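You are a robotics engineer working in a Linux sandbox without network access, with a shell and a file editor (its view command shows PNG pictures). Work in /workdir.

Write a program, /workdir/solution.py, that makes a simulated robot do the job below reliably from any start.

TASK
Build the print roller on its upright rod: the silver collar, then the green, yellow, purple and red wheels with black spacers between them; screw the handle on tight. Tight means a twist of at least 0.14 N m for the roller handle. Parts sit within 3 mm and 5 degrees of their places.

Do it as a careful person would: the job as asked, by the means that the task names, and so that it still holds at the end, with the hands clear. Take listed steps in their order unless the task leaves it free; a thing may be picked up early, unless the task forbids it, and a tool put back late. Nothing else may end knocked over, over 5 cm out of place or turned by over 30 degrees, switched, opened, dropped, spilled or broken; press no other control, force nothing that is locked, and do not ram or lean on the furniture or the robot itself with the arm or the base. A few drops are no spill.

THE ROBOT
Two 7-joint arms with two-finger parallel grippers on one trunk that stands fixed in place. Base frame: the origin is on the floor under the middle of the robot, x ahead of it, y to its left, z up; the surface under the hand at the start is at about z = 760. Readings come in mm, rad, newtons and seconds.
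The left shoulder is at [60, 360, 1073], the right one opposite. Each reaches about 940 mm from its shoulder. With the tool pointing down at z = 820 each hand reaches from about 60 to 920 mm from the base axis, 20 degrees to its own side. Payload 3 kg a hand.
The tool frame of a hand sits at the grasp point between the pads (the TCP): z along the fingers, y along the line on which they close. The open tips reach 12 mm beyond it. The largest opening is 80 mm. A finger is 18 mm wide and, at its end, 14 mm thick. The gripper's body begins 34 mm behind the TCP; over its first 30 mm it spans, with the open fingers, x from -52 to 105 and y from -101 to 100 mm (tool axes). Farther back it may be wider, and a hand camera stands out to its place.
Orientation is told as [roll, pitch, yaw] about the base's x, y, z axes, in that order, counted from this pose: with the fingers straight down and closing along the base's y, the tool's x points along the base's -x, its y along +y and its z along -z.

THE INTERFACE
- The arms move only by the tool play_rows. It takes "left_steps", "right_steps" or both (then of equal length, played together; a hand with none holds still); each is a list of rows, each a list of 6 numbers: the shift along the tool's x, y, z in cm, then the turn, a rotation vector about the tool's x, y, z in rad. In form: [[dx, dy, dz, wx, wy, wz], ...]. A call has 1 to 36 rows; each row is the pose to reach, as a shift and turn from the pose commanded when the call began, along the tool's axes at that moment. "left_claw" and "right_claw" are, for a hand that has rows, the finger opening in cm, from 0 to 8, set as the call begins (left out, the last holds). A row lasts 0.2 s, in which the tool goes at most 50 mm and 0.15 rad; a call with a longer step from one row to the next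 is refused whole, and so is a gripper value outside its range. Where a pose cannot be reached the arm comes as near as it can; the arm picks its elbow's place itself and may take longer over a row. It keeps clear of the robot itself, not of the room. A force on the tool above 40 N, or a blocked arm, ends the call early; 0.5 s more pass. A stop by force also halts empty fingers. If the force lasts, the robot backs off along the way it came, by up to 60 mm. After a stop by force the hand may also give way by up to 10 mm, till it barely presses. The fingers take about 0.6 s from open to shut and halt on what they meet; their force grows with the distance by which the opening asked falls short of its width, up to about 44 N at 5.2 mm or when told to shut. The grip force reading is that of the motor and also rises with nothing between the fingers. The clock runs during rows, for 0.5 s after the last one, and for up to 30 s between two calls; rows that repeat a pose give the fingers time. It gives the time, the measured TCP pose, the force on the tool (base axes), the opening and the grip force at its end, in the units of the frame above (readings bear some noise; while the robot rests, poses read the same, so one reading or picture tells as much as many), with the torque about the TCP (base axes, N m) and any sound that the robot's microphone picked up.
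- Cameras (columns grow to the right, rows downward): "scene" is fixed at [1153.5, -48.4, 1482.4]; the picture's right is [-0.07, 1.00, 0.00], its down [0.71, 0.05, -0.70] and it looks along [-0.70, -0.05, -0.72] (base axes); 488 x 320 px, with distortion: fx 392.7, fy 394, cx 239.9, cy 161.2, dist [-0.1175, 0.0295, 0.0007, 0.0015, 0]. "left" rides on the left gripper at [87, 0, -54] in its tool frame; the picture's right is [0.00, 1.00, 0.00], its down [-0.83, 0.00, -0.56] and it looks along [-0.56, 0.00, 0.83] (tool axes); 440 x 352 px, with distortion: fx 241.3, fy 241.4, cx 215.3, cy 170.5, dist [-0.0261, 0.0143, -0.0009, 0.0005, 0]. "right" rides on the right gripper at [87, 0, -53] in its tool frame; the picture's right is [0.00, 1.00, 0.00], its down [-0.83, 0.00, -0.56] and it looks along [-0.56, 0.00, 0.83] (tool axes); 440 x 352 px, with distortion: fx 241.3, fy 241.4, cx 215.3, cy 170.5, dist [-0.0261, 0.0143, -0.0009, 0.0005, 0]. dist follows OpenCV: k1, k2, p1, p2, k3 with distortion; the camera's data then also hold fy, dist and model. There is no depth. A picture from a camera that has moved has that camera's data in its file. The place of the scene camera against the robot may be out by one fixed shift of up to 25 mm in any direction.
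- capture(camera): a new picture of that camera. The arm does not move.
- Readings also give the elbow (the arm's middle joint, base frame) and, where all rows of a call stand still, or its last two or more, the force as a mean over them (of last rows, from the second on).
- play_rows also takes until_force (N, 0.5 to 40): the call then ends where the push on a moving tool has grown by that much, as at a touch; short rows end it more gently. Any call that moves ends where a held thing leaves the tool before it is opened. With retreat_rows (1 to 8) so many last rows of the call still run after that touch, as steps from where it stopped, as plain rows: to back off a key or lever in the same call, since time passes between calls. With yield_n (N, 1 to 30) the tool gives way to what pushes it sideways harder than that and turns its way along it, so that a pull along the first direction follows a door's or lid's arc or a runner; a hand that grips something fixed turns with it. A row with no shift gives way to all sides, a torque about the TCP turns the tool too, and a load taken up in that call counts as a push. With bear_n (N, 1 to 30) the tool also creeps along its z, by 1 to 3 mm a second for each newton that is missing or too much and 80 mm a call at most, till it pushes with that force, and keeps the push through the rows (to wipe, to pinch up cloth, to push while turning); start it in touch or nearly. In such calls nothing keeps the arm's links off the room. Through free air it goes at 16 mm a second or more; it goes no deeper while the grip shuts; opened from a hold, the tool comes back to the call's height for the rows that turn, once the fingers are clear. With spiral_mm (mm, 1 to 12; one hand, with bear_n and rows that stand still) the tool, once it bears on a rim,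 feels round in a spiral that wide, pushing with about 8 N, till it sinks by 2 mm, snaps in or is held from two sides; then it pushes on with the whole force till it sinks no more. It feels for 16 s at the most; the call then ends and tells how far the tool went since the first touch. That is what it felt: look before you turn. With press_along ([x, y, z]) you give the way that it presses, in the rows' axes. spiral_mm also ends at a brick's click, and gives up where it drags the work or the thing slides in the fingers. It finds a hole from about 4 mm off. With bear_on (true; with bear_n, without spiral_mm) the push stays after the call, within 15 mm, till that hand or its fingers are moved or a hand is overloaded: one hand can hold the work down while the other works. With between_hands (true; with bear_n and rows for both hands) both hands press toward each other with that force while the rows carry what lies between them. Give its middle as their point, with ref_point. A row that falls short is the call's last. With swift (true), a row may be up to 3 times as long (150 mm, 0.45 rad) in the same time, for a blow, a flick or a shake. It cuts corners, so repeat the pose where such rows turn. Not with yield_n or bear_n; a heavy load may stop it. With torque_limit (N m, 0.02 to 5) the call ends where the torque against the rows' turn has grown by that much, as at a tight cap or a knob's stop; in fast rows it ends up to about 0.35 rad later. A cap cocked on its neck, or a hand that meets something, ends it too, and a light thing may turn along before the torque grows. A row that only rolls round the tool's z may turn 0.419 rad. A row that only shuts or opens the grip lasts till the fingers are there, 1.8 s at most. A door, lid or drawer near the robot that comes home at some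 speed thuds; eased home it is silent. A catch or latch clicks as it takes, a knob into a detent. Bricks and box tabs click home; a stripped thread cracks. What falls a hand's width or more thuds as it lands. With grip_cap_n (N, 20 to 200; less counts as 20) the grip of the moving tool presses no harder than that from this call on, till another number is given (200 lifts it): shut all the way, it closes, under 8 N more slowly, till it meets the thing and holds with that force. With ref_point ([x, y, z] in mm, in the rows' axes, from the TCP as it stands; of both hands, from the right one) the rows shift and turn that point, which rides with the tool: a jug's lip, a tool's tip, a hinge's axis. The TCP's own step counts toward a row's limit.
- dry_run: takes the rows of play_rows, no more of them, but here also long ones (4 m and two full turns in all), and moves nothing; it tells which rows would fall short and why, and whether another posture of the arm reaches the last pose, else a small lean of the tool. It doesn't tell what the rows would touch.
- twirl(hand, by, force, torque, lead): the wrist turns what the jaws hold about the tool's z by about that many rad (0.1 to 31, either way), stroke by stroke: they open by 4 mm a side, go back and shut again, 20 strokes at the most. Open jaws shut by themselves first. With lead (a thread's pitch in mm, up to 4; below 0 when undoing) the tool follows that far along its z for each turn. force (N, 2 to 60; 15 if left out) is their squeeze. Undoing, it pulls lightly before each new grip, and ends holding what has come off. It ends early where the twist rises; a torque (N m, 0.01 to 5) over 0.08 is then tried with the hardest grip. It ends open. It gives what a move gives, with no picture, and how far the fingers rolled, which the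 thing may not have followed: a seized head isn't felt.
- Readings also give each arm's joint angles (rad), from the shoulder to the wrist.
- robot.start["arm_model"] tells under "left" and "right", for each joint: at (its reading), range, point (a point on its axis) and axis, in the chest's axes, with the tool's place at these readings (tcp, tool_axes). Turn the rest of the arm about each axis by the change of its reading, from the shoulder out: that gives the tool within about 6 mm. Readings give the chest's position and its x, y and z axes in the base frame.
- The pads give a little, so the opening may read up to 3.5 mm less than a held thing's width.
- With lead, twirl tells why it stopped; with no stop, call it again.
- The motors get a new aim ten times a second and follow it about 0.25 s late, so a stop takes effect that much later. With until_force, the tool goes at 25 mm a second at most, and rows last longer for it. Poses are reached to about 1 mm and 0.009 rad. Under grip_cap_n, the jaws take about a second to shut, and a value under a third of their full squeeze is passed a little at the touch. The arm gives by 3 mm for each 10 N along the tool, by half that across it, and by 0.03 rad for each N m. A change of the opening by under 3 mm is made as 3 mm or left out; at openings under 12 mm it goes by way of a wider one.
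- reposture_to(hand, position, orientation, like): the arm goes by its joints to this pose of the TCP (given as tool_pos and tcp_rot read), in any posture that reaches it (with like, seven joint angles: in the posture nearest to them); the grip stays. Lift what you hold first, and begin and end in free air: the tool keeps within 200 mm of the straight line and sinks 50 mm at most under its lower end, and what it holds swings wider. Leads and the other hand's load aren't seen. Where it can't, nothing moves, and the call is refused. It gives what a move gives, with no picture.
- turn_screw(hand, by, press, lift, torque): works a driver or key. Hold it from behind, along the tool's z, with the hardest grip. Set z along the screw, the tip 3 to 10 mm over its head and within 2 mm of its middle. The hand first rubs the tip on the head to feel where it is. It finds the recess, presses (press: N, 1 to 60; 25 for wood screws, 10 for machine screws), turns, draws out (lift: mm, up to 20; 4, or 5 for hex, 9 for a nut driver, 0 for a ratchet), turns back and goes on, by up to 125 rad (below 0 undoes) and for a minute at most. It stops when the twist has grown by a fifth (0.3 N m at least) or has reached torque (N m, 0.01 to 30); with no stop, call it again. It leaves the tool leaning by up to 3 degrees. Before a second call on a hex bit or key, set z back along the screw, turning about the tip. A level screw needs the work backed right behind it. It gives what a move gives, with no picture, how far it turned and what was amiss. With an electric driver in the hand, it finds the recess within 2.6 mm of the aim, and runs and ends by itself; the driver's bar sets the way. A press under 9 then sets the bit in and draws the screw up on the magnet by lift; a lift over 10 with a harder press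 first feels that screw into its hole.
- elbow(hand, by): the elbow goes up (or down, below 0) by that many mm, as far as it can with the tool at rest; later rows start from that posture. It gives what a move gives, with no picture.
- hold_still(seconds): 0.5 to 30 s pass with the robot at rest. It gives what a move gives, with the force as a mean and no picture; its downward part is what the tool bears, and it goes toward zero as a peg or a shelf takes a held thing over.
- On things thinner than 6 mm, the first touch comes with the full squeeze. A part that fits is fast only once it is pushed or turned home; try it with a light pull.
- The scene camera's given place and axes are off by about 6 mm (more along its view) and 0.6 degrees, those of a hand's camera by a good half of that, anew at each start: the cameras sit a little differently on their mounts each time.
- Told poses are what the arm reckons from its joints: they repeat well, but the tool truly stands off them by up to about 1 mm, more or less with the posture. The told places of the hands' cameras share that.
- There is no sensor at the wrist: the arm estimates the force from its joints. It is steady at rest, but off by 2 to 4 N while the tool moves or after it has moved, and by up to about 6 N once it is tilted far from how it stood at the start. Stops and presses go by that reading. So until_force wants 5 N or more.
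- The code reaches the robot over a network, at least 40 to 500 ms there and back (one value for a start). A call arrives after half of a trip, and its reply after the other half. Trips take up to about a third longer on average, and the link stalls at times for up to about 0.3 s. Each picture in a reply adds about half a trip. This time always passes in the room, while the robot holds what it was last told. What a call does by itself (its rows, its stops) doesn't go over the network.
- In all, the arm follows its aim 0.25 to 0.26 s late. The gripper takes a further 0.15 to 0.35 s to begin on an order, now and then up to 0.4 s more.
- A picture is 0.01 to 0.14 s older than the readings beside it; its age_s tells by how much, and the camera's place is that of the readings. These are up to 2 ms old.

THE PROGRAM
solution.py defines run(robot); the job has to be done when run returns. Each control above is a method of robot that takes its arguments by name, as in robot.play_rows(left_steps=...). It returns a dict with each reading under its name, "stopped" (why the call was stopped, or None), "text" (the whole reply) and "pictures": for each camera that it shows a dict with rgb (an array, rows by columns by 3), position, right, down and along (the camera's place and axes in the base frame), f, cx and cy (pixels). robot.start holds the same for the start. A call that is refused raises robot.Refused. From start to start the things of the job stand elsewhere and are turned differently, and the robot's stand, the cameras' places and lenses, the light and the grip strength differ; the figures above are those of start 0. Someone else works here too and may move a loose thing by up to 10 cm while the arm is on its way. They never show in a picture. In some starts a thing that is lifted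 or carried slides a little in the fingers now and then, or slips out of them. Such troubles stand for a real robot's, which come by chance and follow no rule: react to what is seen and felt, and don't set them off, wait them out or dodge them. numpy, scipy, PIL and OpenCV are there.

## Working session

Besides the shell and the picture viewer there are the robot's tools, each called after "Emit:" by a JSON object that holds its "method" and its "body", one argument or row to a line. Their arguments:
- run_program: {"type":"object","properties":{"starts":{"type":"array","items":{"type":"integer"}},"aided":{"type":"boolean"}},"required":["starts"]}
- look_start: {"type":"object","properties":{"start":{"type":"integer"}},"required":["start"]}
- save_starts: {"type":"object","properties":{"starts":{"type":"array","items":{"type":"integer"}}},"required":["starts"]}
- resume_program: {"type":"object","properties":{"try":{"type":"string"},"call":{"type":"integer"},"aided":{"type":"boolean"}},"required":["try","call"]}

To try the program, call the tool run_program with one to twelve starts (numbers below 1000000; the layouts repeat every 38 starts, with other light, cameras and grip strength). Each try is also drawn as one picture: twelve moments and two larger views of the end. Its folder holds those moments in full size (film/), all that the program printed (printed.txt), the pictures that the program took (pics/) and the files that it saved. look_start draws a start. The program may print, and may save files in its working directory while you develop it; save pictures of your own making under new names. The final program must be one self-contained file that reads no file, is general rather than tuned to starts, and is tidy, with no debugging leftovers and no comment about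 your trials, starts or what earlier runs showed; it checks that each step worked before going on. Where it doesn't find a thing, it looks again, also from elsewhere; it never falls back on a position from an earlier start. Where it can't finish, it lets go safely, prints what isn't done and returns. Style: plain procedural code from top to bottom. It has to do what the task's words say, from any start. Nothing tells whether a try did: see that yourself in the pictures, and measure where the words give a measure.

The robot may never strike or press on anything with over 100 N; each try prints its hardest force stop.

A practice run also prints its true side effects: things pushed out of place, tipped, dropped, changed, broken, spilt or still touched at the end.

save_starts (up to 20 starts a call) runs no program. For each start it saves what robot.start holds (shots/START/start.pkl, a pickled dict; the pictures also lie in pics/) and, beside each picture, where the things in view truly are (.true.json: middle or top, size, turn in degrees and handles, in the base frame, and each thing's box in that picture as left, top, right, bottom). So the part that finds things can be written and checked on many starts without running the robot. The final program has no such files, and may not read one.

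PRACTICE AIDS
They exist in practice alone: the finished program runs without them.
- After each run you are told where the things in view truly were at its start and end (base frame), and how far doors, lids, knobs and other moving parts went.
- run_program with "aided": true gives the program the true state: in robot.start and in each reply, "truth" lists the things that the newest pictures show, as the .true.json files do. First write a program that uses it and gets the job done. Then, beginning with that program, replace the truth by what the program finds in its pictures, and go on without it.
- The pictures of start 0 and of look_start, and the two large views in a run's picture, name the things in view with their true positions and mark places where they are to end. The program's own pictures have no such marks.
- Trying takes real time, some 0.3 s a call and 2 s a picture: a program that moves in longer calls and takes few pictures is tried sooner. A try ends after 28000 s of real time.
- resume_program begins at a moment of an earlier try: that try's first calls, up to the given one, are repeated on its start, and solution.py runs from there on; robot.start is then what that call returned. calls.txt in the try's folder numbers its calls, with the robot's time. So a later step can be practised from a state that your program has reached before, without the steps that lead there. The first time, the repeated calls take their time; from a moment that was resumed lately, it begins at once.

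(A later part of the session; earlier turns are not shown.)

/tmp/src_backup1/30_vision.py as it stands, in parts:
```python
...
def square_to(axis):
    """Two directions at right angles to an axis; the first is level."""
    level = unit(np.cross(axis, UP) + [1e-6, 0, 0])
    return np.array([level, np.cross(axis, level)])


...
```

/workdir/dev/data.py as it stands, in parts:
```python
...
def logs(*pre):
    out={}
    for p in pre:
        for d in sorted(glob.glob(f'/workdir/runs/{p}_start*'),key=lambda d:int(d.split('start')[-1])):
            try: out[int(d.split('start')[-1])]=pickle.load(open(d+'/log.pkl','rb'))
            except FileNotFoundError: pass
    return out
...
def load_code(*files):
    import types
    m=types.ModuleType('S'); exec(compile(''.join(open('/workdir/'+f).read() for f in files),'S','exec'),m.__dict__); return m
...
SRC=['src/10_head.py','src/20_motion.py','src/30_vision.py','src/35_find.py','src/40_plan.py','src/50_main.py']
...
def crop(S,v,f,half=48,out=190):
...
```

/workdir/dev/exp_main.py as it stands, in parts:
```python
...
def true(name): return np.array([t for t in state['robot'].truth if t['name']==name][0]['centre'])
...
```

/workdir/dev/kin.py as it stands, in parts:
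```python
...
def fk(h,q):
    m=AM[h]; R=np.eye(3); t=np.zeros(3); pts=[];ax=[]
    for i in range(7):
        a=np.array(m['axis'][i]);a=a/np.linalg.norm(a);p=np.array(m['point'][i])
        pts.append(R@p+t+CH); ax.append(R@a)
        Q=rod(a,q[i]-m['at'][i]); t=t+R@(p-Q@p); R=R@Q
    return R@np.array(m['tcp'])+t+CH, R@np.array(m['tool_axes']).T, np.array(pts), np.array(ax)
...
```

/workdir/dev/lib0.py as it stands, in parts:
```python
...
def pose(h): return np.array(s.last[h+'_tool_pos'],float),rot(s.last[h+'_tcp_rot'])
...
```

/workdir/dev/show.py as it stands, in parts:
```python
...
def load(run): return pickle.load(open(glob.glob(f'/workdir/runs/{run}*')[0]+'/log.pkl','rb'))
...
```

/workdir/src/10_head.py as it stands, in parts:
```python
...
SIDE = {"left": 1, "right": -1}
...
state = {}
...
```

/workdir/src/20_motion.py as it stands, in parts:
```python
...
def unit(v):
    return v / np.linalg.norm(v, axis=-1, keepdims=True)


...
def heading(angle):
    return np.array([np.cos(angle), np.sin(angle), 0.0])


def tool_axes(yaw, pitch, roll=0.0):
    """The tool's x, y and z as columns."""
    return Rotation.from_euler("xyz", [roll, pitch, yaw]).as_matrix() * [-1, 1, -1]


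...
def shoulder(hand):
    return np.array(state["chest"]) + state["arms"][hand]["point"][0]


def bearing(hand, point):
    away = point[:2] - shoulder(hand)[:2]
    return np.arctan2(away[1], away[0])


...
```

```bash
cd /workdir; ls runs | tail -20; cat dev/data.py; cat runs/018_start14/printed.txt; grep -v "^ " runs/018_start14/dbg.txt | grep -v PARTS | cut -c1-170 | tail -45
```

```text
016_start3
016_start9
017_start0
017_start10
017_start12
017_start14
017_start16
017_start18
017_start19
017_start22
017_start24
017_start4
017_start6
017_start7
018_start1
018_start14
018_start19
018_start4
018_start5
018_start9
import pickle,glob,re,numpy as np,sys
sys.path.insert(0,'/workdir'); sys.path.insert(0,'/workdir/dev')
from show import sheet
def logs(*pre):
    out={}
    for p in pre:
        for d in sorted(glob.glob(f'/workdir/runs/{p}_start*'),key=lambda d:int(d.split('start')[-1])):
            try: out[int(d.split('start')[-1])]=pickle.load(open(d+'/log.pkl','rb'))
            except FileNotFoundError: pass
    return out
def parts_of(truth):
    out=[]; W=sorted([t for t in truth if t['name']=='print wheel'],key=lambda t:t['centre'][1])
    for t in truth:
        k={'collar':'collar','spacer ring':'spacer','roller handle':'handle','print wheel':'wheel'}.get(t['name'])
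        if k: out.append((k,np.array(t['centre']),t['tilt']))
    return out
def rod_of(L):
    return next(np.array(t['centre']) for l in L for t in l['truth'] or [] if t['name']=='roller rod')
def layout(L):
    P=[]
    for l in L:
        if l['tag'] in('high','low'):
            for p in parts_of(l['truth']):
                if all(q[0]!=p[0] or np.linalg.norm(q[1]-p[1])>12 for q in P): P.append(p)
    W=sorted([p for p in P if p[0]=='wheel'],key=lambda p:p[1][1])
    return [p for p in P if p[0]!='wheel']+[(k,*p[1:]) for k,p in zip(['green','purple','red','yellow'],W)]
def load_code(*files):
    import types
    m=types.ModuleType('S'); exec(compile(''.join(open('/workdir/'+f).read() for f in files),'S','exec'),m.__dict__); return m
def setup(S,l):
    S.take_readings(l['read'])
def calib(S,L):
    S.state.clear(); out=[]
    for l in L:
        if l['tag']=='high': setup(S,l); out.append(S.calibrate(l['cam'],l['pic']))
    return out
SRC=['src/10_head.py','src/20_motion.py','src/30_vision.py','src/35_find.py','src/40_plan.py','src/50_main.py']
class Fake:
    def capture(s,camera): return {'pictures':{camera:s.pic}}
def see(S,l):
    setup(S,l); f=Fake(); f.pic=l['pic']; S.state['robot']=f; return S.look(l['cam'])
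def draw(S,v,parts,k=2):
    import cv2
    im=cv2.resize((v['rgb']*255*(0.6+0.4*v['open'][...,None])).astype(np.uint8),None,fx=k,fy=k,interpolation=cv2.INTER_CUBIC)
    for p in parts:
        P,t,w=S.outline(p.get('shape') or S.SHAPE[p['kind']],p['centre'][None],p['axis'][None],v['eye'])
        for u in (S.project(v,P[w])+0.5)*k: cv2.circle(im,(int(u[0]),int(u[1])),0 if k<3 else 1,(255,0,255),-1)
        u=S.project(v,p['centre'])*k; cv2.putText(im,'%s %.2f'%(p['kind'][:2],p['score']),(int(u[0])+10,int(u[1])),0,0.45,(255,255,255),1)
    return im
def start(S,L):
    S.state.clear(); S.state.update(built=[],parts=[],failed=[])
    V=[see(S,l) for l in L if l['tag']=='high']
    S.state['board']=S.find_board(V); S.state['rod']=S.find_rod(V); S.note_table(V); return V
def crop(S,v,f,half=48,out=190):
    import cv2
    u=S.project(v,f['centre']); r=half*241/np.linalg.norm(v['eye']-f['centre']); k=out/2/r
    M=np.float32([[k,0,out/2-k*u[0]],[0,k,out/2-k*u[1]]])
    im=(np.clip(cv2.warpAffine(v['rgb']*(0.6+0.4*v['open'][...,None]),M,(out,out),flags=cv2.INTER_CUBIC),0,1)*255).astype(np.uint8)
    P,t,w=S.outline(f.get('shape') or S.SHAPE[f['kind']],f['centre'][None],f['axis'][None],v['eye'])
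    for q in (S.project(v,P[w])-u)*k+out/2: cv2.circle(im,(int(round(q[0])),int(round(q[1]))),0,(255,0,255),-1); 
    return im
Stopped: the spacer could not be picked up. Not done: put on the spacer, put on the red wheel, put on the handle, screw the handle tight.
real 436 s, cpu 38 s, 39 pictures
HELD collar True [-5.5, 0.4, 8.7] pitch 29 tilt 1 err [-0.4, -0.4, 0.2] tilt 1
TOP collar ([694.7, 50.5, 847.2], 'err [-0.3, 0.5, 3.2] tilt 0')
GRIP green right [694.15, -150.04, 785.09, 3.28, 0.52] clear 14.4 score 0.83 [0.0, 0.0, 1.0] err [-0.9, -0.0, -0.1] tilt 0
GRIP green right [695.14, -150.24, 785.16, 3.28, 0.52] clear 15.2 score 0.81 [0.0, 0.0, 1.0] err [0.1, -0.2, 0.1] tilt 0
HELD green True [-2.1, 0.1, 4.8] pitch 31 tilt 1 err [0.3, -0.3, 0.2] tilt 0
ROD True [695.7, 50.0, 972.0] err [0.7, -0.0, 0.0] tilt 0
HELD green True [-2.2, 0.6, 5.2] pitch 31 tilt 1 err [0.6, 0.4, -0.1] tilt 0
TOP green ([694.2, 51.4, 863.7], 'err [-0.8, 1.4, 4.7] tilt 0')
GRIP spacer left [527.49, 93.6, 785.06, -3.42, 0.52] clear 14.0 score 0.69 [0.0, 0.0, 1.0] err [0.5, 0.6, -0.0] tilt 0
GRIP spacer left [527.7, 93.23, 785.09, -3.42, 0.52] clear 14.4 score 0.67 [0.0, 0.0, 1.0] err [0.7, 0.2, -0.0] tilt 0
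HELD spacer True [-4.8, 0.3, 9.6] pitch 30 tilt 1 err [0.7, 0.3, -0.8] tilt 0
ROD True [695.2, 50.2, 972.0] err [0.2, 0.2, 0.0] tilt 0
HELD spacer True [-7.5, -0.2, 11.5] pitch 33 tilt 3 err [-0.5, 0.3, -2.8] tilt 1
TOP spacer ([695.1, 50.4, 876.1], 'err [0.1, 0.4, 2.1] tilt 0')
GRIP yellow left [689.0, 249.91, 785.09, -2.3, 0.52] clear 14.4 score 0.62 [0.0, 0.0, 1.0] err [-1.0, -0.1, 0.0] tilt 0
GRIP yellow left [640.87, 285.67, 785.09, -3.0, 0.52] clear 14.4 score 0.66 [0.0, 0.0, 1.0] err [-0.1, -0.3, -0.1] tilt 0
GRIP yellow left [640.83, 286.53, 785.09, -3.0, 0.52] clear 14.4 score 0.70 [0.0, 0.0, 1.0] err [-0.2, 0.5, -0.1] tilt 0
HELD yellow True [-3.3, -0.2, 5.7] pitch 31 tilt 1 err [0.7, 0.3, -0.6] tilt 0
ROD True [694.8, 50.0, 972.0] err [-0.2, 0.0, 0.0] tilt 0
HELD yellow True [-3.1, -0.4, 6.2] pitch 31 tilt 1 err [0.9, -0.1, -0.1] tilt 0
TOP yellow ([696.1, 50.9, 891.5], 'err [1.1, 0.9, 2.5] tilt 0')
GRIP spacer left [560.95, -40.88, 784.94, -1.47, 0.52] clear 7.8 score 0.64 [0.0, 0.0, 1.0] err [-0.1, 0.1, -0.2] tilt 0
GRIP spacer left [560.13, -41.02, 785.09, -1.47, 0.52] clear 7.8 score 0.61 [0.0, 0.0, 1.0] err [-0.9, -0.0, -0.0] tilt 0
HELD spacer True [-6.4, 0.0, 9.1] pitch 31 tilt 1 err [0.2, 0.0, -0.8] tilt 0
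ROD True [694.8, 50.2, 972.0] err [-0.2, 0.2, 0.0] tilt 0
HELD spacer True [-8.3, -0.5, 11.2] pitch 34 tilt 5 err [-1.1, 1.0, -1.8] tilt 0
TOP spacer ([695.5, 50.9, 904.1], 'err [0.5, 0.9, 0.1] tilt 0')
GRIP purple right [713.41, -51.45, 785.27, 3.7, 0.52] clear 9.2 score 0.68 [0.0, 0.0, 1.0] err [0.4, -0.4, 0.2] tilt 0
GRIP purple right [712.96, -51.18, 785.12, 3.7, 0.52] clear 9.6 score 0.68 [0.0, 0.0, 1.0] err [-0.0, -0.2, 0.0] tilt 0
HELD purple True [-3.3, -0.4, 6.0] pitch 31 tilt 1 err [-0.2, -0.2, -1.1] tilt 0
ROD True [695.1, 49.8, 972.0] err [0.1, -0.2, 0.0] tilt 0
HELD purple True [-3.9, 0.2, 6.4] pitch 31 tilt 1 err [-0.2, 0.3, 0.2] tilt 0
TOP purple ([694.7, 50.2, 924.8], 'err [-0.3, 0.2, 5.8] tilt 0')
GRIP spacer left [751.07, 104.19, 783.81, -3.0, -0.21] clear 7.8 score 0.78 [0.6, 0.0, 0.8] err [0.1, -0.4, 0.3] tilt 37
GRIP spacer left [746.87, 104.47, 783.81, -3.0, -0.21] clear 7.4 score 0.74 [0.6, -0.03, 0.8] err [-0.1, 0.5, 0.1] tilt 37
GRIP spacer left [746.87, 104.47, 783.81, -3.0, -0.21] clear 7.4 score 0.74 [0.6, -0.03, 0.8] err [-0.1, 0.5, 0.1] tilt 37
GRIP spacer left [741.96, 103.94, 783.81, -3.0, -0.21] clear 4.0 score 0.75 [0.52, -0.03, 0.86] err [-1.1, 0.5, -1.0] tilt 37
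GRIP spacer left [741.93, 104.22, 784.12, 0.07, 0.26] clear 5.2 score 0.75 [0.52, -0.03, 0.86] err [-1.1, 0.5, -1.0] tilt 37
GRIP spacer left [750.05, 105.24, 783.81, -2.72, -0.21] clear 4.6 score 0.73 [0.62, 0.0, 0.78] err [-0.6, -0.4, 0.7] tilt 37
GRIP spacer left [750.2, 105.82, 783.81, -2.72, -0.21] clear 5.4 score 0.69 [0.58, 0.01, 0.82] err [-0.5, 0.2, -0.0] tilt 37
GRIP spacer left [746.55, 104.2, 784.12, 0.07, 0.26] clear 7.2 score 0.69 [0.58, 0.01, 0.82] err [-0.5, 0.2, -0.0] tilt 37
GRIP spacer left [746.54, 103.66, 784.12, 0.07, 0.26] clear 7.2 score 0.73 [0.63, -0.0, 0.78] err [-0.5, -0.3, 0.7] tilt 37
GRIP spacer left [746.54, 103.66, 784.12, 0.07, 0.26] clear 7.2 score 0.73 [0.63, -0.0, 0.78] err [-0.5, -0.3, 0.7] tilt 37
GRIP spacer left [746.34, 103.63, 784.12, 0.07, 0.26] clear 7.0 score 0.74 [0.63, -0.01, 0.78] err [-0.7, -0.4, 0.7] tilt 37
GRIP spacer left [750.3, 104.18, 783.81, -3.0, -0.21] clear 7.8 score 0.74 [0.63, -0.01, 0.78] err [-0.7, -0.4, 0.7] tilt 37
```

```bash
cd /workdir; grep -v PARTS runs/018_start14/dbg.txt | cut -c1-200 | awk '/TOP purple/{f=1} f' | head -70
```

```text
TOP purple ([694.7, 50.2, 924.8], 'err [-0.3, 0.2, 5.8] tilt 0')
GRIP spacer left [751.07, 104.19, 783.81, -3.0, -0.21] clear 7.8 score 0.78 [0.6, 0.0, 0.8] err [0.1, -0.4, 0.3] tilt 37
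  #132 t228 r park<take<add [479.3, -450.3, 1080.1] [-0.0, 0.52, 2.68] F [-0.6, -0.3, 0.6] Tz 0.08 gap 79.5  
  #133 t232 l take<add [752.7, 104.3, 830.9] [0.0, -0.2, -3.0] F [-0.6, 1.0, 1.1] Tz 0.06 gap 48.1  
 #134 pic32 left take<add
GRIP spacer left [746.87, 104.47, 783.81, -3.0, -0.21] clear 7.4 score 0.74 [0.6, -0.03, 0.8] err [-0.1, 0.5, 0.1] tilt 37
  #135 t235 l settle<take<add [746.4, 104.7, 808.5] [0.0, -0.21, -3.0] F [-0.3, 1.0, 0.0] Tz 0.01 gap 48.1  
  #136 t237 l slide<take<add [751.6, 102.0, 795.4] [0.01, -0.2, -3.0] F [-0.9, 0.5, 2.5] Tz 0.02 gap 48.1  
  #137 t238 l slide<take<add [747.7, 104.5, 816.2] [0.0, -0.22, -3.0] F [0.1, -1.0, 0.1] Tz 0.02 gap 48.1  
GRIP spacer left [746.87, 104.47, 783.81, -3.0, -0.21] clear 7.4 score 0.74 [0.6, -0.03, 0.8] err [-0.1, 0.5, 0.1] tilt 37
  #138 t242 l take<add [746.6, 104.3, 830.7] [-0.0, -0.21, -3.0] F [-0.3, 0.0, 1.8] Tz 0.08 gap 48.1  
 #139 pic33 left take<add
GRIP spacer left [741.96, 103.94, 783.81, -3.0, -0.21] clear 4.0 score 0.75 [0.52, -0.03, 0.86] err [-1.1, 0.5, -1.0] tilt 37
  #140 t245 l settle<take<add [742.0, 103.9, 807.9] [-0.0, -0.21, -3.0] F [-0.7, -0.4, 2.1] Tz 0.06 gap 48.1  
  #141 t246 l settle<take<add [741.8, 104.0, 808.8] [0.0, -0.2, -3.0] F [0.2, 0.1, 0.6] Tz 0.1 gap 48.1  
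  #142 t247 l slide<take<add [745.9, 100.9, 794.1] [0.01, -0.19, -3.0] F [-0.8, 0.9, 1.3] Tz 0.1 gap 48.1  
  #143 t248 l slide<take<add [743.0, 103.4, 818.8] [0.0, -0.2, -3.0] F [-1.1, 0.0, 1.6] Tz 0.02 gap 48.1  
GRIP spacer left [741.93, 104.22, 784.12, 0.07, 0.26] clear 5.2 score 0.75 [0.52, -0.03, 0.86] err [-1.1, 0.5, -1.0] tilt 37
  #144 t254 l take<add [742.0, 103.4, 1011.8] [0.0, 0.08, -1.14] F [0.4, 0.0, 1.6] Tz 0.01 gap 48.1  
  #145 t258 l take<add [742.3, 104.0, 829.4] [-0.01, 0.26, 0.07] F [-0.3, -0.4, 3.8] Tz 0.12 gap 48.1  
 #146 pic34 left take<add
GRIP spacer left [750.05, 105.24, 783.81, -2.72, -0.21] clear 4.6 score 0.73 [0.62, 0.0, 0.78] err [-0.6, -0.4, 0.7] tilt 37
  #147 t264 l take<add [747.8, 103.5, 1011.6] [-0.0, -0.07, -1.91] F [-0.4, -0.3, 1.0] Tz -0.01 gap 48.1  
  #148 t267 l take<add [749.9, 105.0, 829.5] [0.0, -0.21, -2.72] F [-0.3, 1.5, 1.8] Tz 0.12 gap 48.1  
 #149 pic35 left take<add
GRIP spacer left [750.2, 105.82, 783.81, -2.72, -0.21] clear 5.4 score 0.69 [0.58, 0.01, 0.82] err [-0.5, 0.2, -0.0] tilt 37
  #150 t270 l settle<take<add [750.2, 106.0, 808.6] [0.0, -0.21, -2.72] F [0.6, 1.1, 2.7] Tz 0.06 gap 48.1  
  #151 t272 l slide<take<add [753.9, 103.1, 793.5] [0.01, -0.2, -2.72] F [1.0, 0.5, 2.4] Tz 0.07 gap 48.1  
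  #152 t273 l slide<take<add [750.5, 105.7, 819.0] [0.0, -0.21, -2.72] F [0.9, -0.4, 1.0] Tz 0.07 gap 48.1  
GRIP spacer left [746.55, 104.2, 784.12, 0.07, 0.26] clear 7.2 score 0.69 [0.58, 0.01, 0.82] err [-0.5, 0.2, -0.0] tilt 37
  #153 t278 l take<add [748.2, 103.4, 1011.5] [0.0, 0.13, -0.74] F [0.2, -0.1, 2.7] Tz -0.02 gap 48.1  
  #154 t281 l take<add [746.4, 104.6, 829.6] [0.0, 0.26, 0.07] F [0.4, 0.1, 1.7] Tz 0.0 gap 48.1  
 #155 pic36 left take<add
GRIP spacer left [746.54, 103.66, 784.12, 0.07, 0.26] clear 7.2 score 0.73 [0.63, -0.0, 0.78] err [-0.5, -0.3, 0.7] tilt 37
  #156 t284 l settle<take<add [746.6, 103.8, 808.5] [0.0, 0.26, 0.07] F [0.0, 1.0, 2.3] Tz 0.06 gap 48.1  
  #157 t285 l slide<take<add [749.2, 101.1, 793.6] [-0.01, 0.25, 0.07] F [-0.4, 2.2, 0.6] Tz -0.08 gap 48.1  
  #158 t286 l slide<take<add [746.6, 103.0, 820.0] [0.0, 0.26, 0.07] F [-0.2, 1.3, 1.7] Tz 0.11 gap 48.1  
GRIP spacer left [746.54, 103.66, 784.12, 0.07, 0.26] clear 7.2 score 0.73 [0.63, -0.0, 0.78] err [-0.5, -0.3, 0.7] tilt 37
  #159 t290 l take<add [746.3, 104.0, 829.2] [-0.0, 0.26, 0.07] F [1.1, 0.3, 2.9] Tz -0.02 gap 48.1  
 #160 pic37 left take<add
GRIP spacer left [746.34, 103.63, 784.12, 0.07, 0.26] clear 7.0 score 0.74 [0.63, -0.01, 0.78] err [-0.7, -0.4, 0.7] tilt 37
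  #161 t292 l settle<take<add [747.2, 103.7, 809.0] [0.0, 0.26, 0.07] F [0.4, 0.9, 2.0] Tz 0.01 gap 48.1  
  #162 t293 l settle<take<add [745.7, 103.5, 809.0] [0.0, 0.26, 0.07] F [0.0, 0.4, 2.1] Tz -0.01 gap 48.1  
  #163 t295 l slide<take<add [749.5, 101.5, 793.6] [-0.01, 0.25, 0.07] F [0.6, 1.2, 1.1] Tz 0.06 gap 48.1  
  #164 t296 l slide<take<add [747.0, 103.2, 819.0] [0.0, 0.26, 0.07] F [0.2, -0.7, 1.7] Tz 0.08 gap 48.1  
GRIP spacer left [750.3, 104.18, 783.81, -3.0, -0.21] clear 7.8 score 0.74 [0.63, -0.01, 0.78] err [-0.7, -0.4, 0.7] tilt 37
  #165 t301 l take<add [748.0, 104.1, 1012.1] [0.0, -0.02, -1.8] F [-0.4, 0.7, 1.0] Tz -0.01 gap 48.1  
  #166 t305 l take<add [750.1, 105.1, 829.3] [-0.0, -0.21, -3.0] F [1.1, 0.0, 2.1] Tz -0.03 gap 48.1  
 #167 pic38 left take<add
  #168 t309 l set_jaws<withdraw<let_go [750.0, 104.9, 829.2] [-0.0, -0.21, -3.0] F [0.9, -0.2, 2.0] Tz -0.04 gap 69.9  
  #169 t310 l slide<withdraw<let_go [750.7, 105.3, 874.3] [-0.0, -0.21, -3.0] F [-0.2, 0.0, 1.6] Tz 0.08 gap 69.9  
  #170 t314 l park<let_go [479.6, 450.1, 1081.4] [0.0, 0.52, -2.69] F [1.6, -0.8, 1.5] Tz 0.05 gap 69.9  
```

```bash
cd /workdir; ls runs/018_start14; sed -n 133,138p runs/018_start14/calls.txt | cut -c1-300; cat dev/kin.py; python3 -c "
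import sys; sys.path.insert(0,'dev')
from data import *
L=logs('018')[14]
for l in L[-9:]: 
    r=l['read']; print(l['n'],r['left_tool_pos'],r['left_joint angles'],r['left_elbow'])
st=pickle.loads(L[-1]['state']); print(st['arms']['left'])
"
```

```text
calls.txt
dbg.txt
film
film.png
log.pkl
pics
printed.txt
solution.py
133 232.1 s play_rows
134 232.3 s capture
135 235.0 s play_rows
136 236.7 s play_rows
137 237.5 s play_rows
138 241.5 s play_rows
import numpy as np, pickle
from scipy.spatial.transform import Rotation as Rot
from scipy.optimize import least_squares
R0=np.diag([-1.,1,-1])
def ori(yaw=0,pitch=0,roll=0): return Rot.from_euler('xyz',[roll,pitch,yaw]).as_matrix()@R0
d=pickle.load(open('/workdir/shots/0/start.pkl','rb')); AM=d['arm_model']; CH=np.array([0,0,1073.1])
def rod(a,t):
    K=np.array([[0,-a[2],a[1]],[a[2],0,-a[0]],[-a[1],a[0],0]]); return np.eye(3)+np.sin(t)*K+(1-np.cos(t))*K@K
def fk(h,q):
    m=AM[h]; R=np.eye(3); t=np.zeros(3); pts=[];ax=[]
    for i in range(7):
        a=np.array(m['axis'][i]);a=a/np.linalg.norm(a);p=np.array(m['point'][i])
        pts.append(R@p+t+CH); ax.append(R@a)
        Q=rod(a,q[i]-m['at'][i]); t=t+R@(p-Q@p); R=R@Q
    return R@np.array(m['tcp'])+t+CH, R@np.array(m['tool_axes']).T, np.array(pts), np.array(ax)
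def ik(h,p,R,q0,w=0.02):
    lo,hi=np.array(AM[h]['range']).T
    def f(q):
        a,B,_,_=fk(h,q); return np.r_[(a-p)/100,Rot.from_matrix(R.T@B).as_rotvec()*3,w*(q-q0),w*0.5*((q-(lo+hi)/2)/((hi-lo)/2))**5]
    r=least_squares(f,np.clip(q0,lo+.01,hi-.01),bounds=(lo,hi)); a,B,pts,_=fk(h,r.x)
    return r.x,np.linalg.norm(a-p),np.linalg.norm(Rot.from_matrix(R.T@B).as_rotvec()),pts
if __name__=='__main__':
    np.set_printoptions(precision=2,suppress=True,linewidth=200)
    for h,sg in(('right',1),('left',-1)):
      for P in ([595,50*sg,822],[795,-100*sg,822],[795,100*sg,822]):
        print(h,P)
        for ang in (30,60,90,120):
            q=np.array(AM[h]['at']); yaw=sg*np.radians(ang-180)
            for k in np.linspace(0,1,8)[1:]:
                q,e,ea,pts=ik(h,np.array(P)+(1-k)*np.array([0,-200*sg,200]),ori(yaw*min(1,k*1.5),np.radians(85)*k),q)
            print('  dir',ang,q,round(e,1),round(ea,3),'elbow',pts[3].round(),'wrist',pts[5].round())
122 [480.9, 450.7, 1082.4] [0.061, -0.595, -0.284, 2.758, -0.59, 0.511, -2.457] [-50.1, 389.9, 1379.0]
131 [480.8, 450.3, 1082.6] [0.063, -0.593, -0.284, 2.758, -0.59, 0.511, -2.456] [-50.1, 389.9, 1379.0]
134 [752.7, 104.3, 830.9] [0.356, 1.03, -0.042, 1.051, 0.136, 1.244, -2.728] [354.9, 253.7, 1165.1]
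139 [746.6, 104.3, 830.7] [0.367, 1.012, -0.056, 1.084, 0.15, 1.239, -2.731] [353.1, 252.1, 1169.9]
146 [742.3, 104.0, 829.4] [0.583, 1.101, -0.457, 1.004, 0.517, 1.377, 0.208] [343.0, 217.2, 1150.1]
149 [749.9, 105.0, 829.5] [0.37, 0.998, -0.079, 1.119, 0.227, 1.194, -2.501] [351.9, 254.1, 1175.1]
155 [746.4, 104.6, 829.6] [0.576, 1.127, -0.466, 0.955, 0.517, 1.401, 0.211] [346.1, 218.0, 1141.9]
160 [746.3, 104.0, 829.2] [0.578, 1.131, -0.471, 0.951, 0.529, 1.407, 0.213] [346.2, 217.9, 1141.2]
167 [750.1, 105.1, 829.3] [0.374, 1.028, -0.072, 1.059, 0.161, 1.248, -2.735] [353.9, 250.9, 1166.0]
{'at': [0.20071, -0.2529, 0.1323, 2.30802, 0.03735, 1.08507, 0.31119], 'range': [[-2.86234, 2.86234], [-1.72788, 1.72788], [-2.86234, 2.86234], [0.10472, 3.03687], [-2.86234, 2.86234], [-0.57596, 3.12414], [-3.64774, 2.07694]], 'point': [[60.0, 360.0, 0.0], [60.0, 360.0, 0.0], [-17.5, 375.8, 306.0], [58.0, 349.3, 326.4], [416.8, 230.5, 219.8], [416.8, 230.5, 219.8], [500.5, 203.6, 112.8]], 'axis': [[0.0, 0.0, -1.0], [0.1994, 0.9799, 0.0], [0.2451, -0.0499, -0.9682], [0.3229, 0.9459, 0.033], [-0.8415, 0.2709, 0.4673], [0.3065, 0.9519, 0.0], [0.0005, -0.0002, 1.0]], 'slides': [False, False, False, False, False, False, False], 'tcp': [500.5, 203.6, 12.8], 'tool_axes': [[-1.0, 0.0003, 0.0005], [0.0003, 1.0, 0.0002], [-0.0005, 0.0002, -1.0]]}
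```

```bash
cd /workdir; ls runs/018_start14/film; python3 -c "
from PIL import Image
print(Image.open('runs/018_start14/film.png').size)"
```

```text
00_0s.png
01_16s.png
02_36s.png
03_62s.png
04_84s.png
05_104s.png
06_135s.png
07_161s.png
08_193s.png
09_228s.png
10_272s.png
11_314s.png
(1280, 1000)
```

View /workdir/runs/018_start14/film.png

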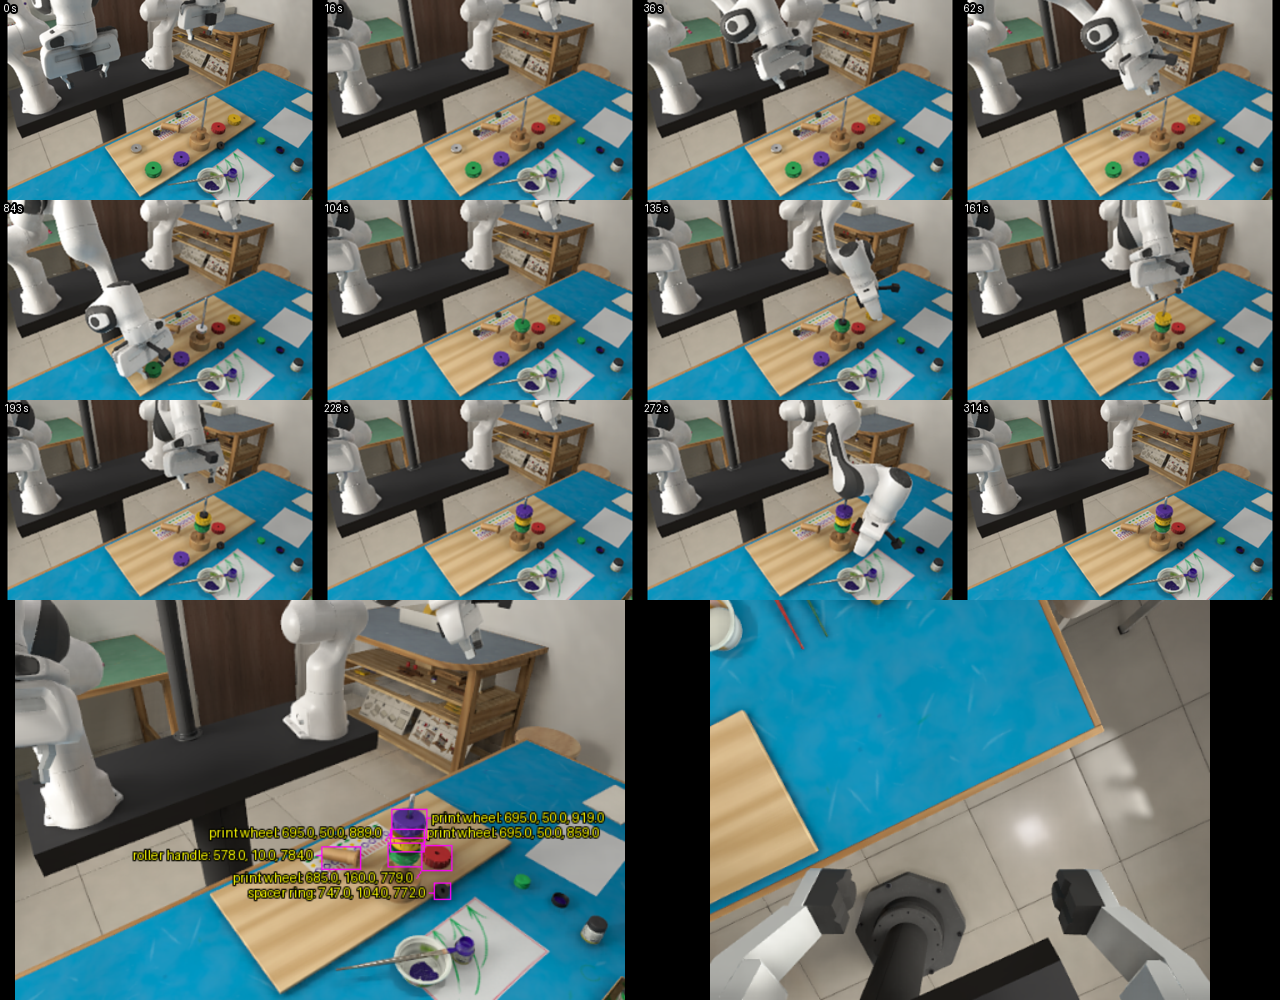

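```bash
cd /workdir; python3 -c "
from PIL import Image
im=Image.open('runs/018_start14/film/10_272s.png'); print(im.size); w,h=im.size
im.crop((int(w*.5),0,w,h)).resize((int(w*1.0),h*2),Image.LANCZOS).save('/tmp/a.png')"; find / -iname "*link5*" -o -iname "*panda*" -o -iname "*fr3*" 2>/dev/null | grep -v "^/proc" | head
```

```text
(640, 400)
```

View /tmp/a.png

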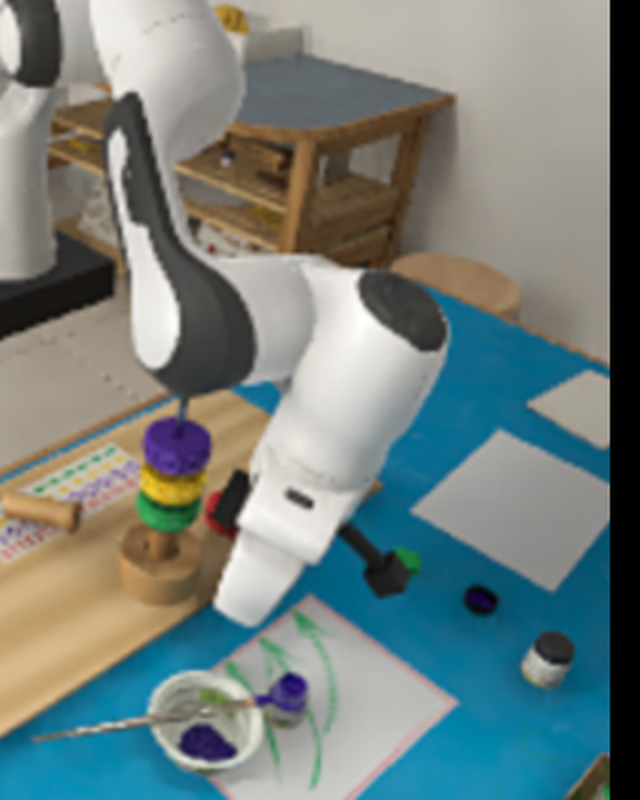

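```bash
cd /workdir; ls shots | tr '\n' ' '; python3 -c "
import json,glob,numpy as np
for s in range(26):
    T=[]
    for f in glob.glob(f'shots/{s}/pics/*.true.json'):
        d=json.load(open(f)); d=d if isinstance(d,list) else d.get('things',d)
        for t in d:
            if all(t['name']!=u['name'] or np.linalg.norm(np.array(t['centre'])-u['centre'])>3 for u in T): T.append(t)
    R=[t for t in T if t['name']=='roller rod']
    if not R: print(s,'no rod'); continue
    r=np.array(R[0]['centre'])
    print(s,r[:2].astype(int),' '.join('%s(%d,%d%s)'%(t['name'].split()[-1][0] if t['name']!='spacer ring' else 's',*(np.array(t['centre'])-r)[:2],'' if t['tilt']<3 else ' t%d'%t['tilt']) for t in T if t['name'] in('spacer ring','collar','roller handle','print wheel') and (np.linalg.norm((np.array(t['centre'])-r)[:2])<100 or t['name']=='spacer ring')))
"; cat /tmp/pl.py; cat /tmp/det.py
```

```text
0 1 10 11 12 13 14 15 16 17 18 19 2 20 21 22 23 24 25 3 4 5 6 7 8 9 0 [ 745 -100] s(-82,-42) s(-195,127 t28) s(-31,276) w(9,93)
1 [ 645 -100] s(-123,-87) s(-131,176) s(-61,274)
2 [795 -50] s(-135,223) s(-111,-68) s(-71,271)
3 [745 -50] s(-4,152) s(-137,-13) w(14,-92) s(-163,-100) w(-12,73)
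4 [645   0] s(-89,-85) s(-146,-261) s(-127,127) h(-94,-25 t94)
5 [795   0] s(-184,-171) s(-65,-269) s(-118,-87)
6 [ 695 -100] s(-144,213) s(-109,-63) s(-85,189)
7 [645  50] s(-101,90) s(-46,-272) s(-149,-33)
8 [745 -50] s(-154,82) s(-168,-257) s(-176,-40)
9 [645  50] s(-110,99) s(0,-278) s(54,-2 t31) w(-29,89)
10 [ 695 -100] s(-87,32) s(-6,-288 t28) s(-112,268)
11 [795  50] s(-138,130) s(-110,73) s(34,278) w(-12,87)
12 [595  50] s(-94,76) s(-173,-241) s(-160,170)
13 [745  50] s(-136,-27) s(-59,-8) s(-138,180) w(-10,65)
14 [695  50] s(-134,-91) s(-168,43) s(52,54 t38)
15 [695  50] s(-65,-15) s(-178,-155) s(-70,145)
16 [645  50] s(-163,21) s(-184,-137) s(-76,50) w(0,67)
17 [795 100] s(-147,25) s(-55,173) s(-158,-52)
18 no rod
19 [695 -50] s(-184,167) s(-171,32) w(7,-91) s(57,93 t25)
20 [695 -50] s(-138,-120) s(-149,68) s(-118,-26)
21 [695 -50] s(-78,254) s(-176,69) s(-82,20) w(1,66)
22 [645   0] s(-110,45) s(-178,82) s(51,-51 t41)
23 [645   0] s(-99,-11) s(-112,217) w(-11,-99) s(-61,44)
24 [695 100] s(-132,-101) s(-69,-73) w(14,-97) s(-98,79)
25 [795 -50] s(-129,278) s(-59,30) w(16,-90) s(-186,101)
import sys,time; sys.path.insert(0,'/workdir/dev')
from data import *
from multiprocessing import Pool
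S=load_code(*SRC)
def d(g): return 'NONE' if not g else '%s%.0f/%.0f/c%.0f'%(g['hand'][0],np.degrees(g['pose'][4]),np.degrees(S.upright_pitch(g['part']['axis']@S.tool_axes(*g['pose'][3:]))),g['clear'])
def job(s):
    S.state.clear(); S.state.update(pickle.load(open('/tmp/state%d.pkl'%s,'rb'))); msg='%d'%s; t0=time.time(); O=S.ORDER
    for part in [p for p in S.state['parts'] if p['kind']!='handle']:
        later=S.plan_grip(part,O[:len(O)-1-O[::-1].index(part['kind'])])
        if later is None or later['clear']<4: msg+=' [%s later %s now %s noclutter %s]'%(part['kind'],d(later),d(S.plan_grip(part,[])),d(S.plan_grip(part,[],False)))
    for kind in O:
        G=[g for g in (S.plan_grip(p,S.state['built']) for p in S.state['parts'] if p['kind']==kind) if g]
        g=max(G,key=lambda g:g['score']) if G else None
        if g: S.state['parts']=[p for p in S.state['parts'] if p is not g['part']]
        if not g or g['clear']<8 or abs(g['pose'][4]-S.LEAN)>0.01: msg+=' %s:%s'%(kind[0],d(g))
        S.state['built'].append(kind)
    return msg+' t%.0f'%(time.time()-t0)
if __name__=='__main__':
    for m in Pool(2).map(job,sorted(int(re.findall(r'\d+',f)[-1]) for f in glob.glob('/tmp/state*.pkl'))): print(m)
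import sys,time; sys.path.insert(0,'/workdir/dev')
from data import *
import cv2; cv2.setNumThreads(1)
from multiprocessing import Pool
S=load_code(*SRC); D=logs('016','017'); st0=pickle.load(open('/workdir/shots/0/start.pkl','rb'))
def job(s):
    L=D[s]; t0=time.time(); V=start(S,L); rod=rod_of(L); P=layout(L)
    S.state.update(arms=st0['arm_model'],chest=st0['chest position'])
    l=[l for l in L if l['tag']=='rod'][int(rod[1]<=0)]; ok=S.measure_rod(see(S,l),4.0)
    S.state['board']=(S.state['rod'][:2]-[70,0],S.state['board'][1])
    W=[see(S,l) for l in L if l['tag']=='low']; S.note_table(V+W)
    for v in W: S.note_parts(v)
    msg='%d rod %s %s'%(s,ok,(S.state['rod']-rod)[:2].round(1)); used=set()
    for p in S.state['parts']:
        e,j=min((np.linalg.norm((c-p['centre'])[:2]),j) for j,(k,c,t) in enumerate(P) if k==p['kind'])
        msg+=' %s%.2f/%s'%(p['kind'][0],p['score'],'%.0f'%e if e<9 else 'FALSE'); 
        if e<9: used.add(j)
    msg+=' missing %s t %.0f'%([P[j][0] for j in range(len(P)) if j not in used],time.time()-t0)
    pickle.dump({k:v for k,v in S.state.items() if k not in('robot','area','on_table')},open('/tmp/state%d.pkl'%s,'wb'))
    im=np.zeros(S.state['area'].shape[:2]+(3,),np.uint8); im[S.state['on_table']>0]=(0,60,120); ij=((S.state['clutter']-S.state['area'][0,0])/1.5).round().astype(int); im[ij[:,0],ij[:,1]]=255; im[S.beyond_board(S.state['area'])[0].max(2)<0]=(150,110,60)
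    return msg+' t %.0f'%(time.time()-t0),im[::2,::2]
if __name__=='__main__':
    R=Pool(2).map(job,list(D))
    for m,_ in R: print(m)
    sheet([r[1] for r in R],'/tmp/m1.png',4,1,list(D))
```

```bash
cd /workdir; cat > /tmp/arm.py <<'E'
import sys; sys.path.insert(0,'/workdir/dev')
from data import *
import kin
S=load_code(*SRC)
def wrist_frame(hand,pose):
    along=S.tool_axes(*pose[3:])[:,2]
    flange=pose[:3]-207*along
    forearm=S.unit(S.heading(S.bearing(hand,flange))-0.6*S.UP)
    for _ in range(3):
        wrist=flange-88*S.unit(forearm-(forearm@along)*along)
        arm=wrist-S.shoulder(hand); span=np.linalg.norm(arm)
        slope=np.arcsin(arm[2]/span)-0.21-np.arccos(min(1,(span**2+393**2-327**2)/(2*span*393)))
        forearm=np.cos(slope)*S.heading(S.bearing(hand,wrist))+np.sin(slope)*S.UP
    return wrist,forearm,S.SIDE[hand]*S.unit(np.cross(along,forearm))
rows=[]
for s,L in logs('018').items():
    for l in L:
        if not l['tag'].startswith('take'): continue
        st=pickle.loads(l['state']); S.state.update(st); h=l['cam']; kin.AM=st['arms']
        q=l['read'][h+'_joint angles']; tcp,R,pts,ax=kin.fk(h,q)
        w,f,b=wrist_frame(h,st[h]['pose'])
        bt=-S.SIDE[h]*ax[5]
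        rows.append((np.linalg.norm(w+90*b-pts[5]-90*bt),s,l['n'],h,st[h]['pose'].round(2).tolist(),(w-pts[5]).round().tolist(),(w+90*b-pts[5]-90*bt).round().tolist(),np.round(q,1).tolist()))
rows.sort(reverse=True); print(len(rows),np.percentile([r[0] for r in rows],[25,50,75,90]))
for r in rows[:14]+[r for r in rows if r[1]==14 and r[2]>130]: print('%.0f'%r[0],*r[1:])
E
python3 /tmp/arm.py
```

```text
106 [ 18.33021224  47.55257554  72.14592718 116.76716305]
179 1 227 right [567.7, -251.0, 871.5, 3.13, 0.53] [7.0, -11.0, 4.0] [32.0, -175.0, 20.0] [-2.2, -0.3, 2.4, 2.6, -0.3, -0.2, -2.6]
169 1 232 right [568.6, -250.5, 867.3, 3.15, 0.52] [3.0, -3.0, 1.0] [34.0, -165.0, 19.0] [-2.3, -0.3, 2.5, 2.6, -0.4, -0.2, -2.5]
151 19 115 right [699.9, -141.5, 830.2, 3.57, 0.53] [-13.0, 25.0, -1.0] [109.0, -100.0, 34.0] [0.1, 0.7, 0.1, 2.0, -0.4, -0.1, -2.9]
148 1 92 left [637.8, 100.1, 830.2, -3.7, 0.53] [-16.0, -28.0, 1.0] [103.0, 105.0, 18.0] [0.2, 0.6, 0.1, 2.2, -0.3, -0.1, -3.0]
146 1 99 left [640.2, 97.8, 824.0, -3.7, 0.52] [-17.0, -31.0, 1.0] [105.0, 98.0, 21.0] [0.2, 0.6, 0.1, 2.2, -0.4, -0.1, -3.0]
135 5 97 right [614.6, -171.4, 830.0, 3.28, 0.53] [-16.0, 16.0, -8.0] [47.0, -125.0, 17.0] [0.7, 0.5, -0.5, 2.3, -0.6, -0.2, -2.3]
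133 5 103 right [611.8, -171.3, 824.7, 3.28, 0.52] [-16.0, 17.0, -8.0] [48.0, -123.0, 17.0] [0.7, 0.5, -0.5, 2.3, -0.6, -0.2, -2.3]
122 5 22 right [687.4, -197.8, 829.7, 3.14, 0.52] [-10.0, 16.0, -6.0] [-8.0, -121.0, -5.0] [0.5, 0.6, -0.3, 2.1, -0.4, -0.1, -2.4]
121 14 40 right [694.3, -150.2, 829.9, 3.28, 0.53] [-13.0, 24.0, -6.0] [-1.0, -120.0, -11.0] [0.5, 0.6, -0.2, 2.1, -0.4, -0.1, -2.6]
120 5 27 right [685.6, -195.9, 824.3, 3.15, 0.52] [-11.0, 19.0, -7.0] [-4.0, -120.0, -3.0] [0.5, 0.6, -0.3, 2.1, -0.4, -0.1, -2.4]
118 14 45 right [694.7, -150.3, 823.4, 3.28, 0.52] [-14.0, 25.0, -6.0] [-1.0, -117.0, -10.0] [0.5, 0.7, -0.2, 2.1, -0.4, -0.1, -2.5]
116 14 120 right [712.9, -51.6, 824.8, 3.7, 0.52] [6.0, -11.0, -1.0] [102.0, -39.0, 37.0] [0.3, 0.8, 0.1, 1.9, -0.0, 0.0, -3.3]
113 14 84 left [640.8, 287.1, 825.0, -3.01, 0.53] [-18.0, -19.0, -12.0] [13.0, 112.0, 16.0] [0.6, 0.6, -0.6, 2.3, -0.8, -0.2, -2.0]
113 14 77 left [640.8, 286.2, 830.4, -3.0, 0.53] [-17.0, -19.0, -11.0] [9.0, 112.0, 15.0] [0.6, 0.6, -0.6, 2.3, -0.8, -0.2, -2.0]
19 14 160 left [746.3, 104.0, 829.2, 0.07, 0.26] [3.0, 13.0, -1.0] [-10.0, 16.0, 3.0] [0.6, 1.1, -0.5, 1.0, 0.5, 1.4, 0.2]
19 14 155 left [746.4, 104.6, 829.6, 0.07, 0.26] [2.0, 13.0, -1.0] [-10.0, 16.0, 3.0] [0.6, 1.1, -0.5, 1.0, 0.5, 1.4, 0.2]
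18 14 146 left [742.3, 104.0, 829.4, 0.07, 0.26] [3.0, 12.0, -0.0] [-11.0, 15.0, 2.0] [0.6, 1.1, -0.5, 1.0, 0.5, 1.4, 0.2]
4 14 149 left [749.9, 105.0, 829.5, -2.72, -0.21] [0.0, 3.0, -1.0] [-2.0, 3.0, -0.0] [0.4, 1.0, -0.1, 1.1, 0.2, 1.2, -2.5]
4 14 167 left [750.1, 105.1, 829.3, -3.0, -0.21] [0.0, 2.0, -0.0] [-2.0, 3.0, 1.0] [0.4, 1.0, -0.1, 1.1, 0.2, 1.2, -2.7]
3 14 139 left [746.6, 104.3, 830.7, -3.0, -0.21] [0.0, 2.0, -0.0] [-2.0, 2.0, 0.0] [0.4, 1.0, -0.1, 1.1, 0.2, 1.2, -2.7]
2 14 134 left [752.7, 104.3, 830.9, -3.0, -0.2] [1.0, 1.0, 0.0] [-1.0, 1.0, 0.0] [0.4, 1.0, -0.0, 1.1, 0.1, 1.2, -2.7]
```

```bash
cd /workdir; cat > /tmp/arm.py <<'E'
import sys; sys.path.insert(0,'/workdir/dev')
from data import *
import kin
S=load_code(*SRC)
def wrist_frame(hand,pose,swing):
    along=S.tool_axes(*pose[3:])[:,2]
    flange=pose[:3]-207*along
    forearm=S.heading(S.bearing(hand,flange))
    for _ in range(2):
        out=S.unit(forearm+0.3*S.heading(S.bearing(hand,flange)))
        wrist=flange-88*S.unit(out-(out@along)*along)
        arm=wrist-S.shoulder(hand); span=np.linalg.norm(arm)
        bend=0.21+np.arccos(min(1,(span**2+393**2-327**2)/(2*span*393)))
        level,down=S.square_to(arm/span)
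        forearm=np.cos(bend)*arm/span+np.sin(bend)*(np.cos(swing)*down+np.sin(swing)*level)
    return wrist,forearm,S.SIDE[hand]*S.unit(np.cross(along,out))
rows=[]
for s,L in logs('018').items():
    for l in L:
        if not l['tag'].startswith('take'): continue
        st=pickle.loads(l['state']); S.state.update(st); h=l['cam']; kin.AM=st['arms']
        q=l['read'][h+'_joint angles']; tcp,R,pts,ax=kin.fk(h,q)
        bt=-S.SIDE[h]*ax[5]
        a=S.unit(pts[5]-pts[0]); lv,dn=S.square_to(a); e=pts[3]-pts[0]
        sw=np.arctan2(-e@lv,-e@dn)*S.SIDE[h]
        E=[]
        for swing in (-0.4,0,0.4):
            w,f,b=wrist_frame(h,st[h]['pose'],swing*S.SIDE[h]); E.append(np.linalg.norm(w+90*b-pts[5]-90*bt))
        rows.append((min(E),sw,s,l['n'],h,st[h]['pose'].round(2).tolist(),np.round(E).tolist(),np.round(q,1).tolist()))
rows.sort(reverse=True); print(len(rows),np.percentile([r[0] for r in rows],[25,50,75,90]),np.percentile([r[1] for r in rows],[0,10,50,90,100]))
for r in rows[:8]+[r for r in rows if r[2]==14 and r[3]>130]: print('%.0f %.2f'%r[:2],*r[2:])
E
python3 /tmp/arm.py
```

```text
106 [ 5.37243002 14.32318234 30.4749593  45.66196137] [-0.42293645 -0.32362137 -0.03693783  0.14288659  0.45700213]
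130 -0.21 1 227 right [567.7, -251.0, 871.5, 3.13, 0.53] [183.0, 131.0, 130.0] [-2.2, -0.3, 2.4, 2.6, -0.3, -0.2, -2.6]
120 -0.21 1 232 right [568.6, -250.5, 867.3, 3.15, 0.52] [188.0, 120.0, 122.0] [-2.3, -0.3, 2.5, 2.6, -0.4, -0.2, -2.5]
93 0.08 1 92 left [637.8, 100.1, 830.2, -3.7, 0.53] [165.0, 110.0, 93.0] [0.2, 0.6, 0.1, 2.2, -0.3, -0.1, -3.0]
87 0.08 1 99 left [640.2, 97.8, 824.0, -3.7, 0.52] [170.0, 117.0, 87.0] [0.2, 0.6, 0.1, 2.2, -0.4, -0.1, -3.0]
87 -0.25 5 97 right [614.6, -171.4, 830.0, 3.28, 0.53] [203.0, 87.0, 93.0] [0.7, 0.5, -0.5, 2.3, -0.6, -0.2, -2.3]
85 -0.25 5 103 right [611.8, -171.3, 824.7, 3.28, 0.52] [205.0, 85.0, 91.0] [0.7, 0.5, -0.5, 2.3, -0.6, -0.2, -2.3]
65 -0.32 14 84 left [640.8, 287.1, 825.0, -3.01, 0.53] [211.0, 65.0, 68.0] [0.6, 0.6, -0.6, 2.3, -0.8, -0.2, -2.0]
63 -0.38 14 27 right [585.1, -144.5, 824.7, 3.28, 0.52] [228.0, 74.0, 63.0] [1.0, 0.6, -0.7, 2.3, -0.9, -0.3, -1.9]
5 -0.07 14 149 left [749.9, 105.0, 829.5, -2.72, -0.21] [13.0, 5.0, 25.0] [0.4, 1.0, -0.1, 1.1, 0.2, 1.2, -2.5]
4 -0.06 14 167 left [750.1, 105.1, 829.3, -3.0, -0.21] [13.0, 4.0, 23.0] [0.4, 1.0, -0.1, 1.1, 0.2, 1.2, -2.7]
4 -0.42 14 160 left [746.3, 104.0, 829.2, 0.07, 0.26] [4.0, 20.0, 37.0] [0.6, 1.1, -0.5, 1.0, 0.5, 1.4, 0.2]
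4 -0.42 14 155 left [746.4, 104.6, 829.6, 0.07, 0.26] [4.0, 20.0, 37.0] [0.6, 1.1, -0.5, 1.0, 0.5, 1.4, 0.2]
4 -0.05 14 139 left [746.6, 104.3, 830.7, -3.0, -0.21] [15.0, 4.0, 23.0] [0.4, 1.0, -0.1, 1.1, 0.2, 1.2, -2.7]
3 -0.40 14 146 left [742.3, 104.0, 829.4, 0.07, 0.26] [3.0, 19.0, 37.0] [0.6, 1.1, -0.5, 1.0, 0.5, 1.4, 0.2]
2 -0.04 14 134 left [752.7, 104.3, 830.9, -3.0, -0.2] [15.0, 2.0, 21.0] [0.4, 1.0, -0.0, 1.1, 0.1, 1.2, -2.7]
```

```bash
cd /workdir; cat >> /tmp/arm.py <<'E'
st=pickle.loads(logs('018')[14][-1]['state']); S.state.update(st)
for pose,sw in (([751.6,102,795.4,-3.0,-0.2],-0.05),([745.9,100.9,794.1,-3,-0.19],-0.05),([753.9,103.1,793.5,-2.72,-0.2],-0.07),([749.2,101.1,793.6,0.07,0.25],-0.42)):
    w,f,b=wrist_frame('left',np.array(pose),sw); d=np.array([695,50,972])-w
    print(w.round(),f.round(2),b.round(2),'along %.0f lateral %.0f below %.0f'%(d@f,d@b,d@np.cross(f,b)))
E
python3 /tmp/arm.py | tail -4
```

```text
[ 709.  132. 1014.] [ 0.81 -0.26 -0.53] [-0.27 -0.96  0.08] along 32 lateral 79 below 37
[ 702.  131. 1013.] [ 0.79 -0.26 -0.55] [-0.27 -0.96  0.08] along 38 lateral 76 below 30
[ 707.  141. 1010.] [ 0.8  -0.24 -0.55] [-0.22 -0.97  0.12] along 33 lateral 86 below 36
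[ 716.  120. 1015.] [ 0.88 -0.15 -0.45] [-0.16 -0.98  0.06] along 11 lateral 70 below 47
```

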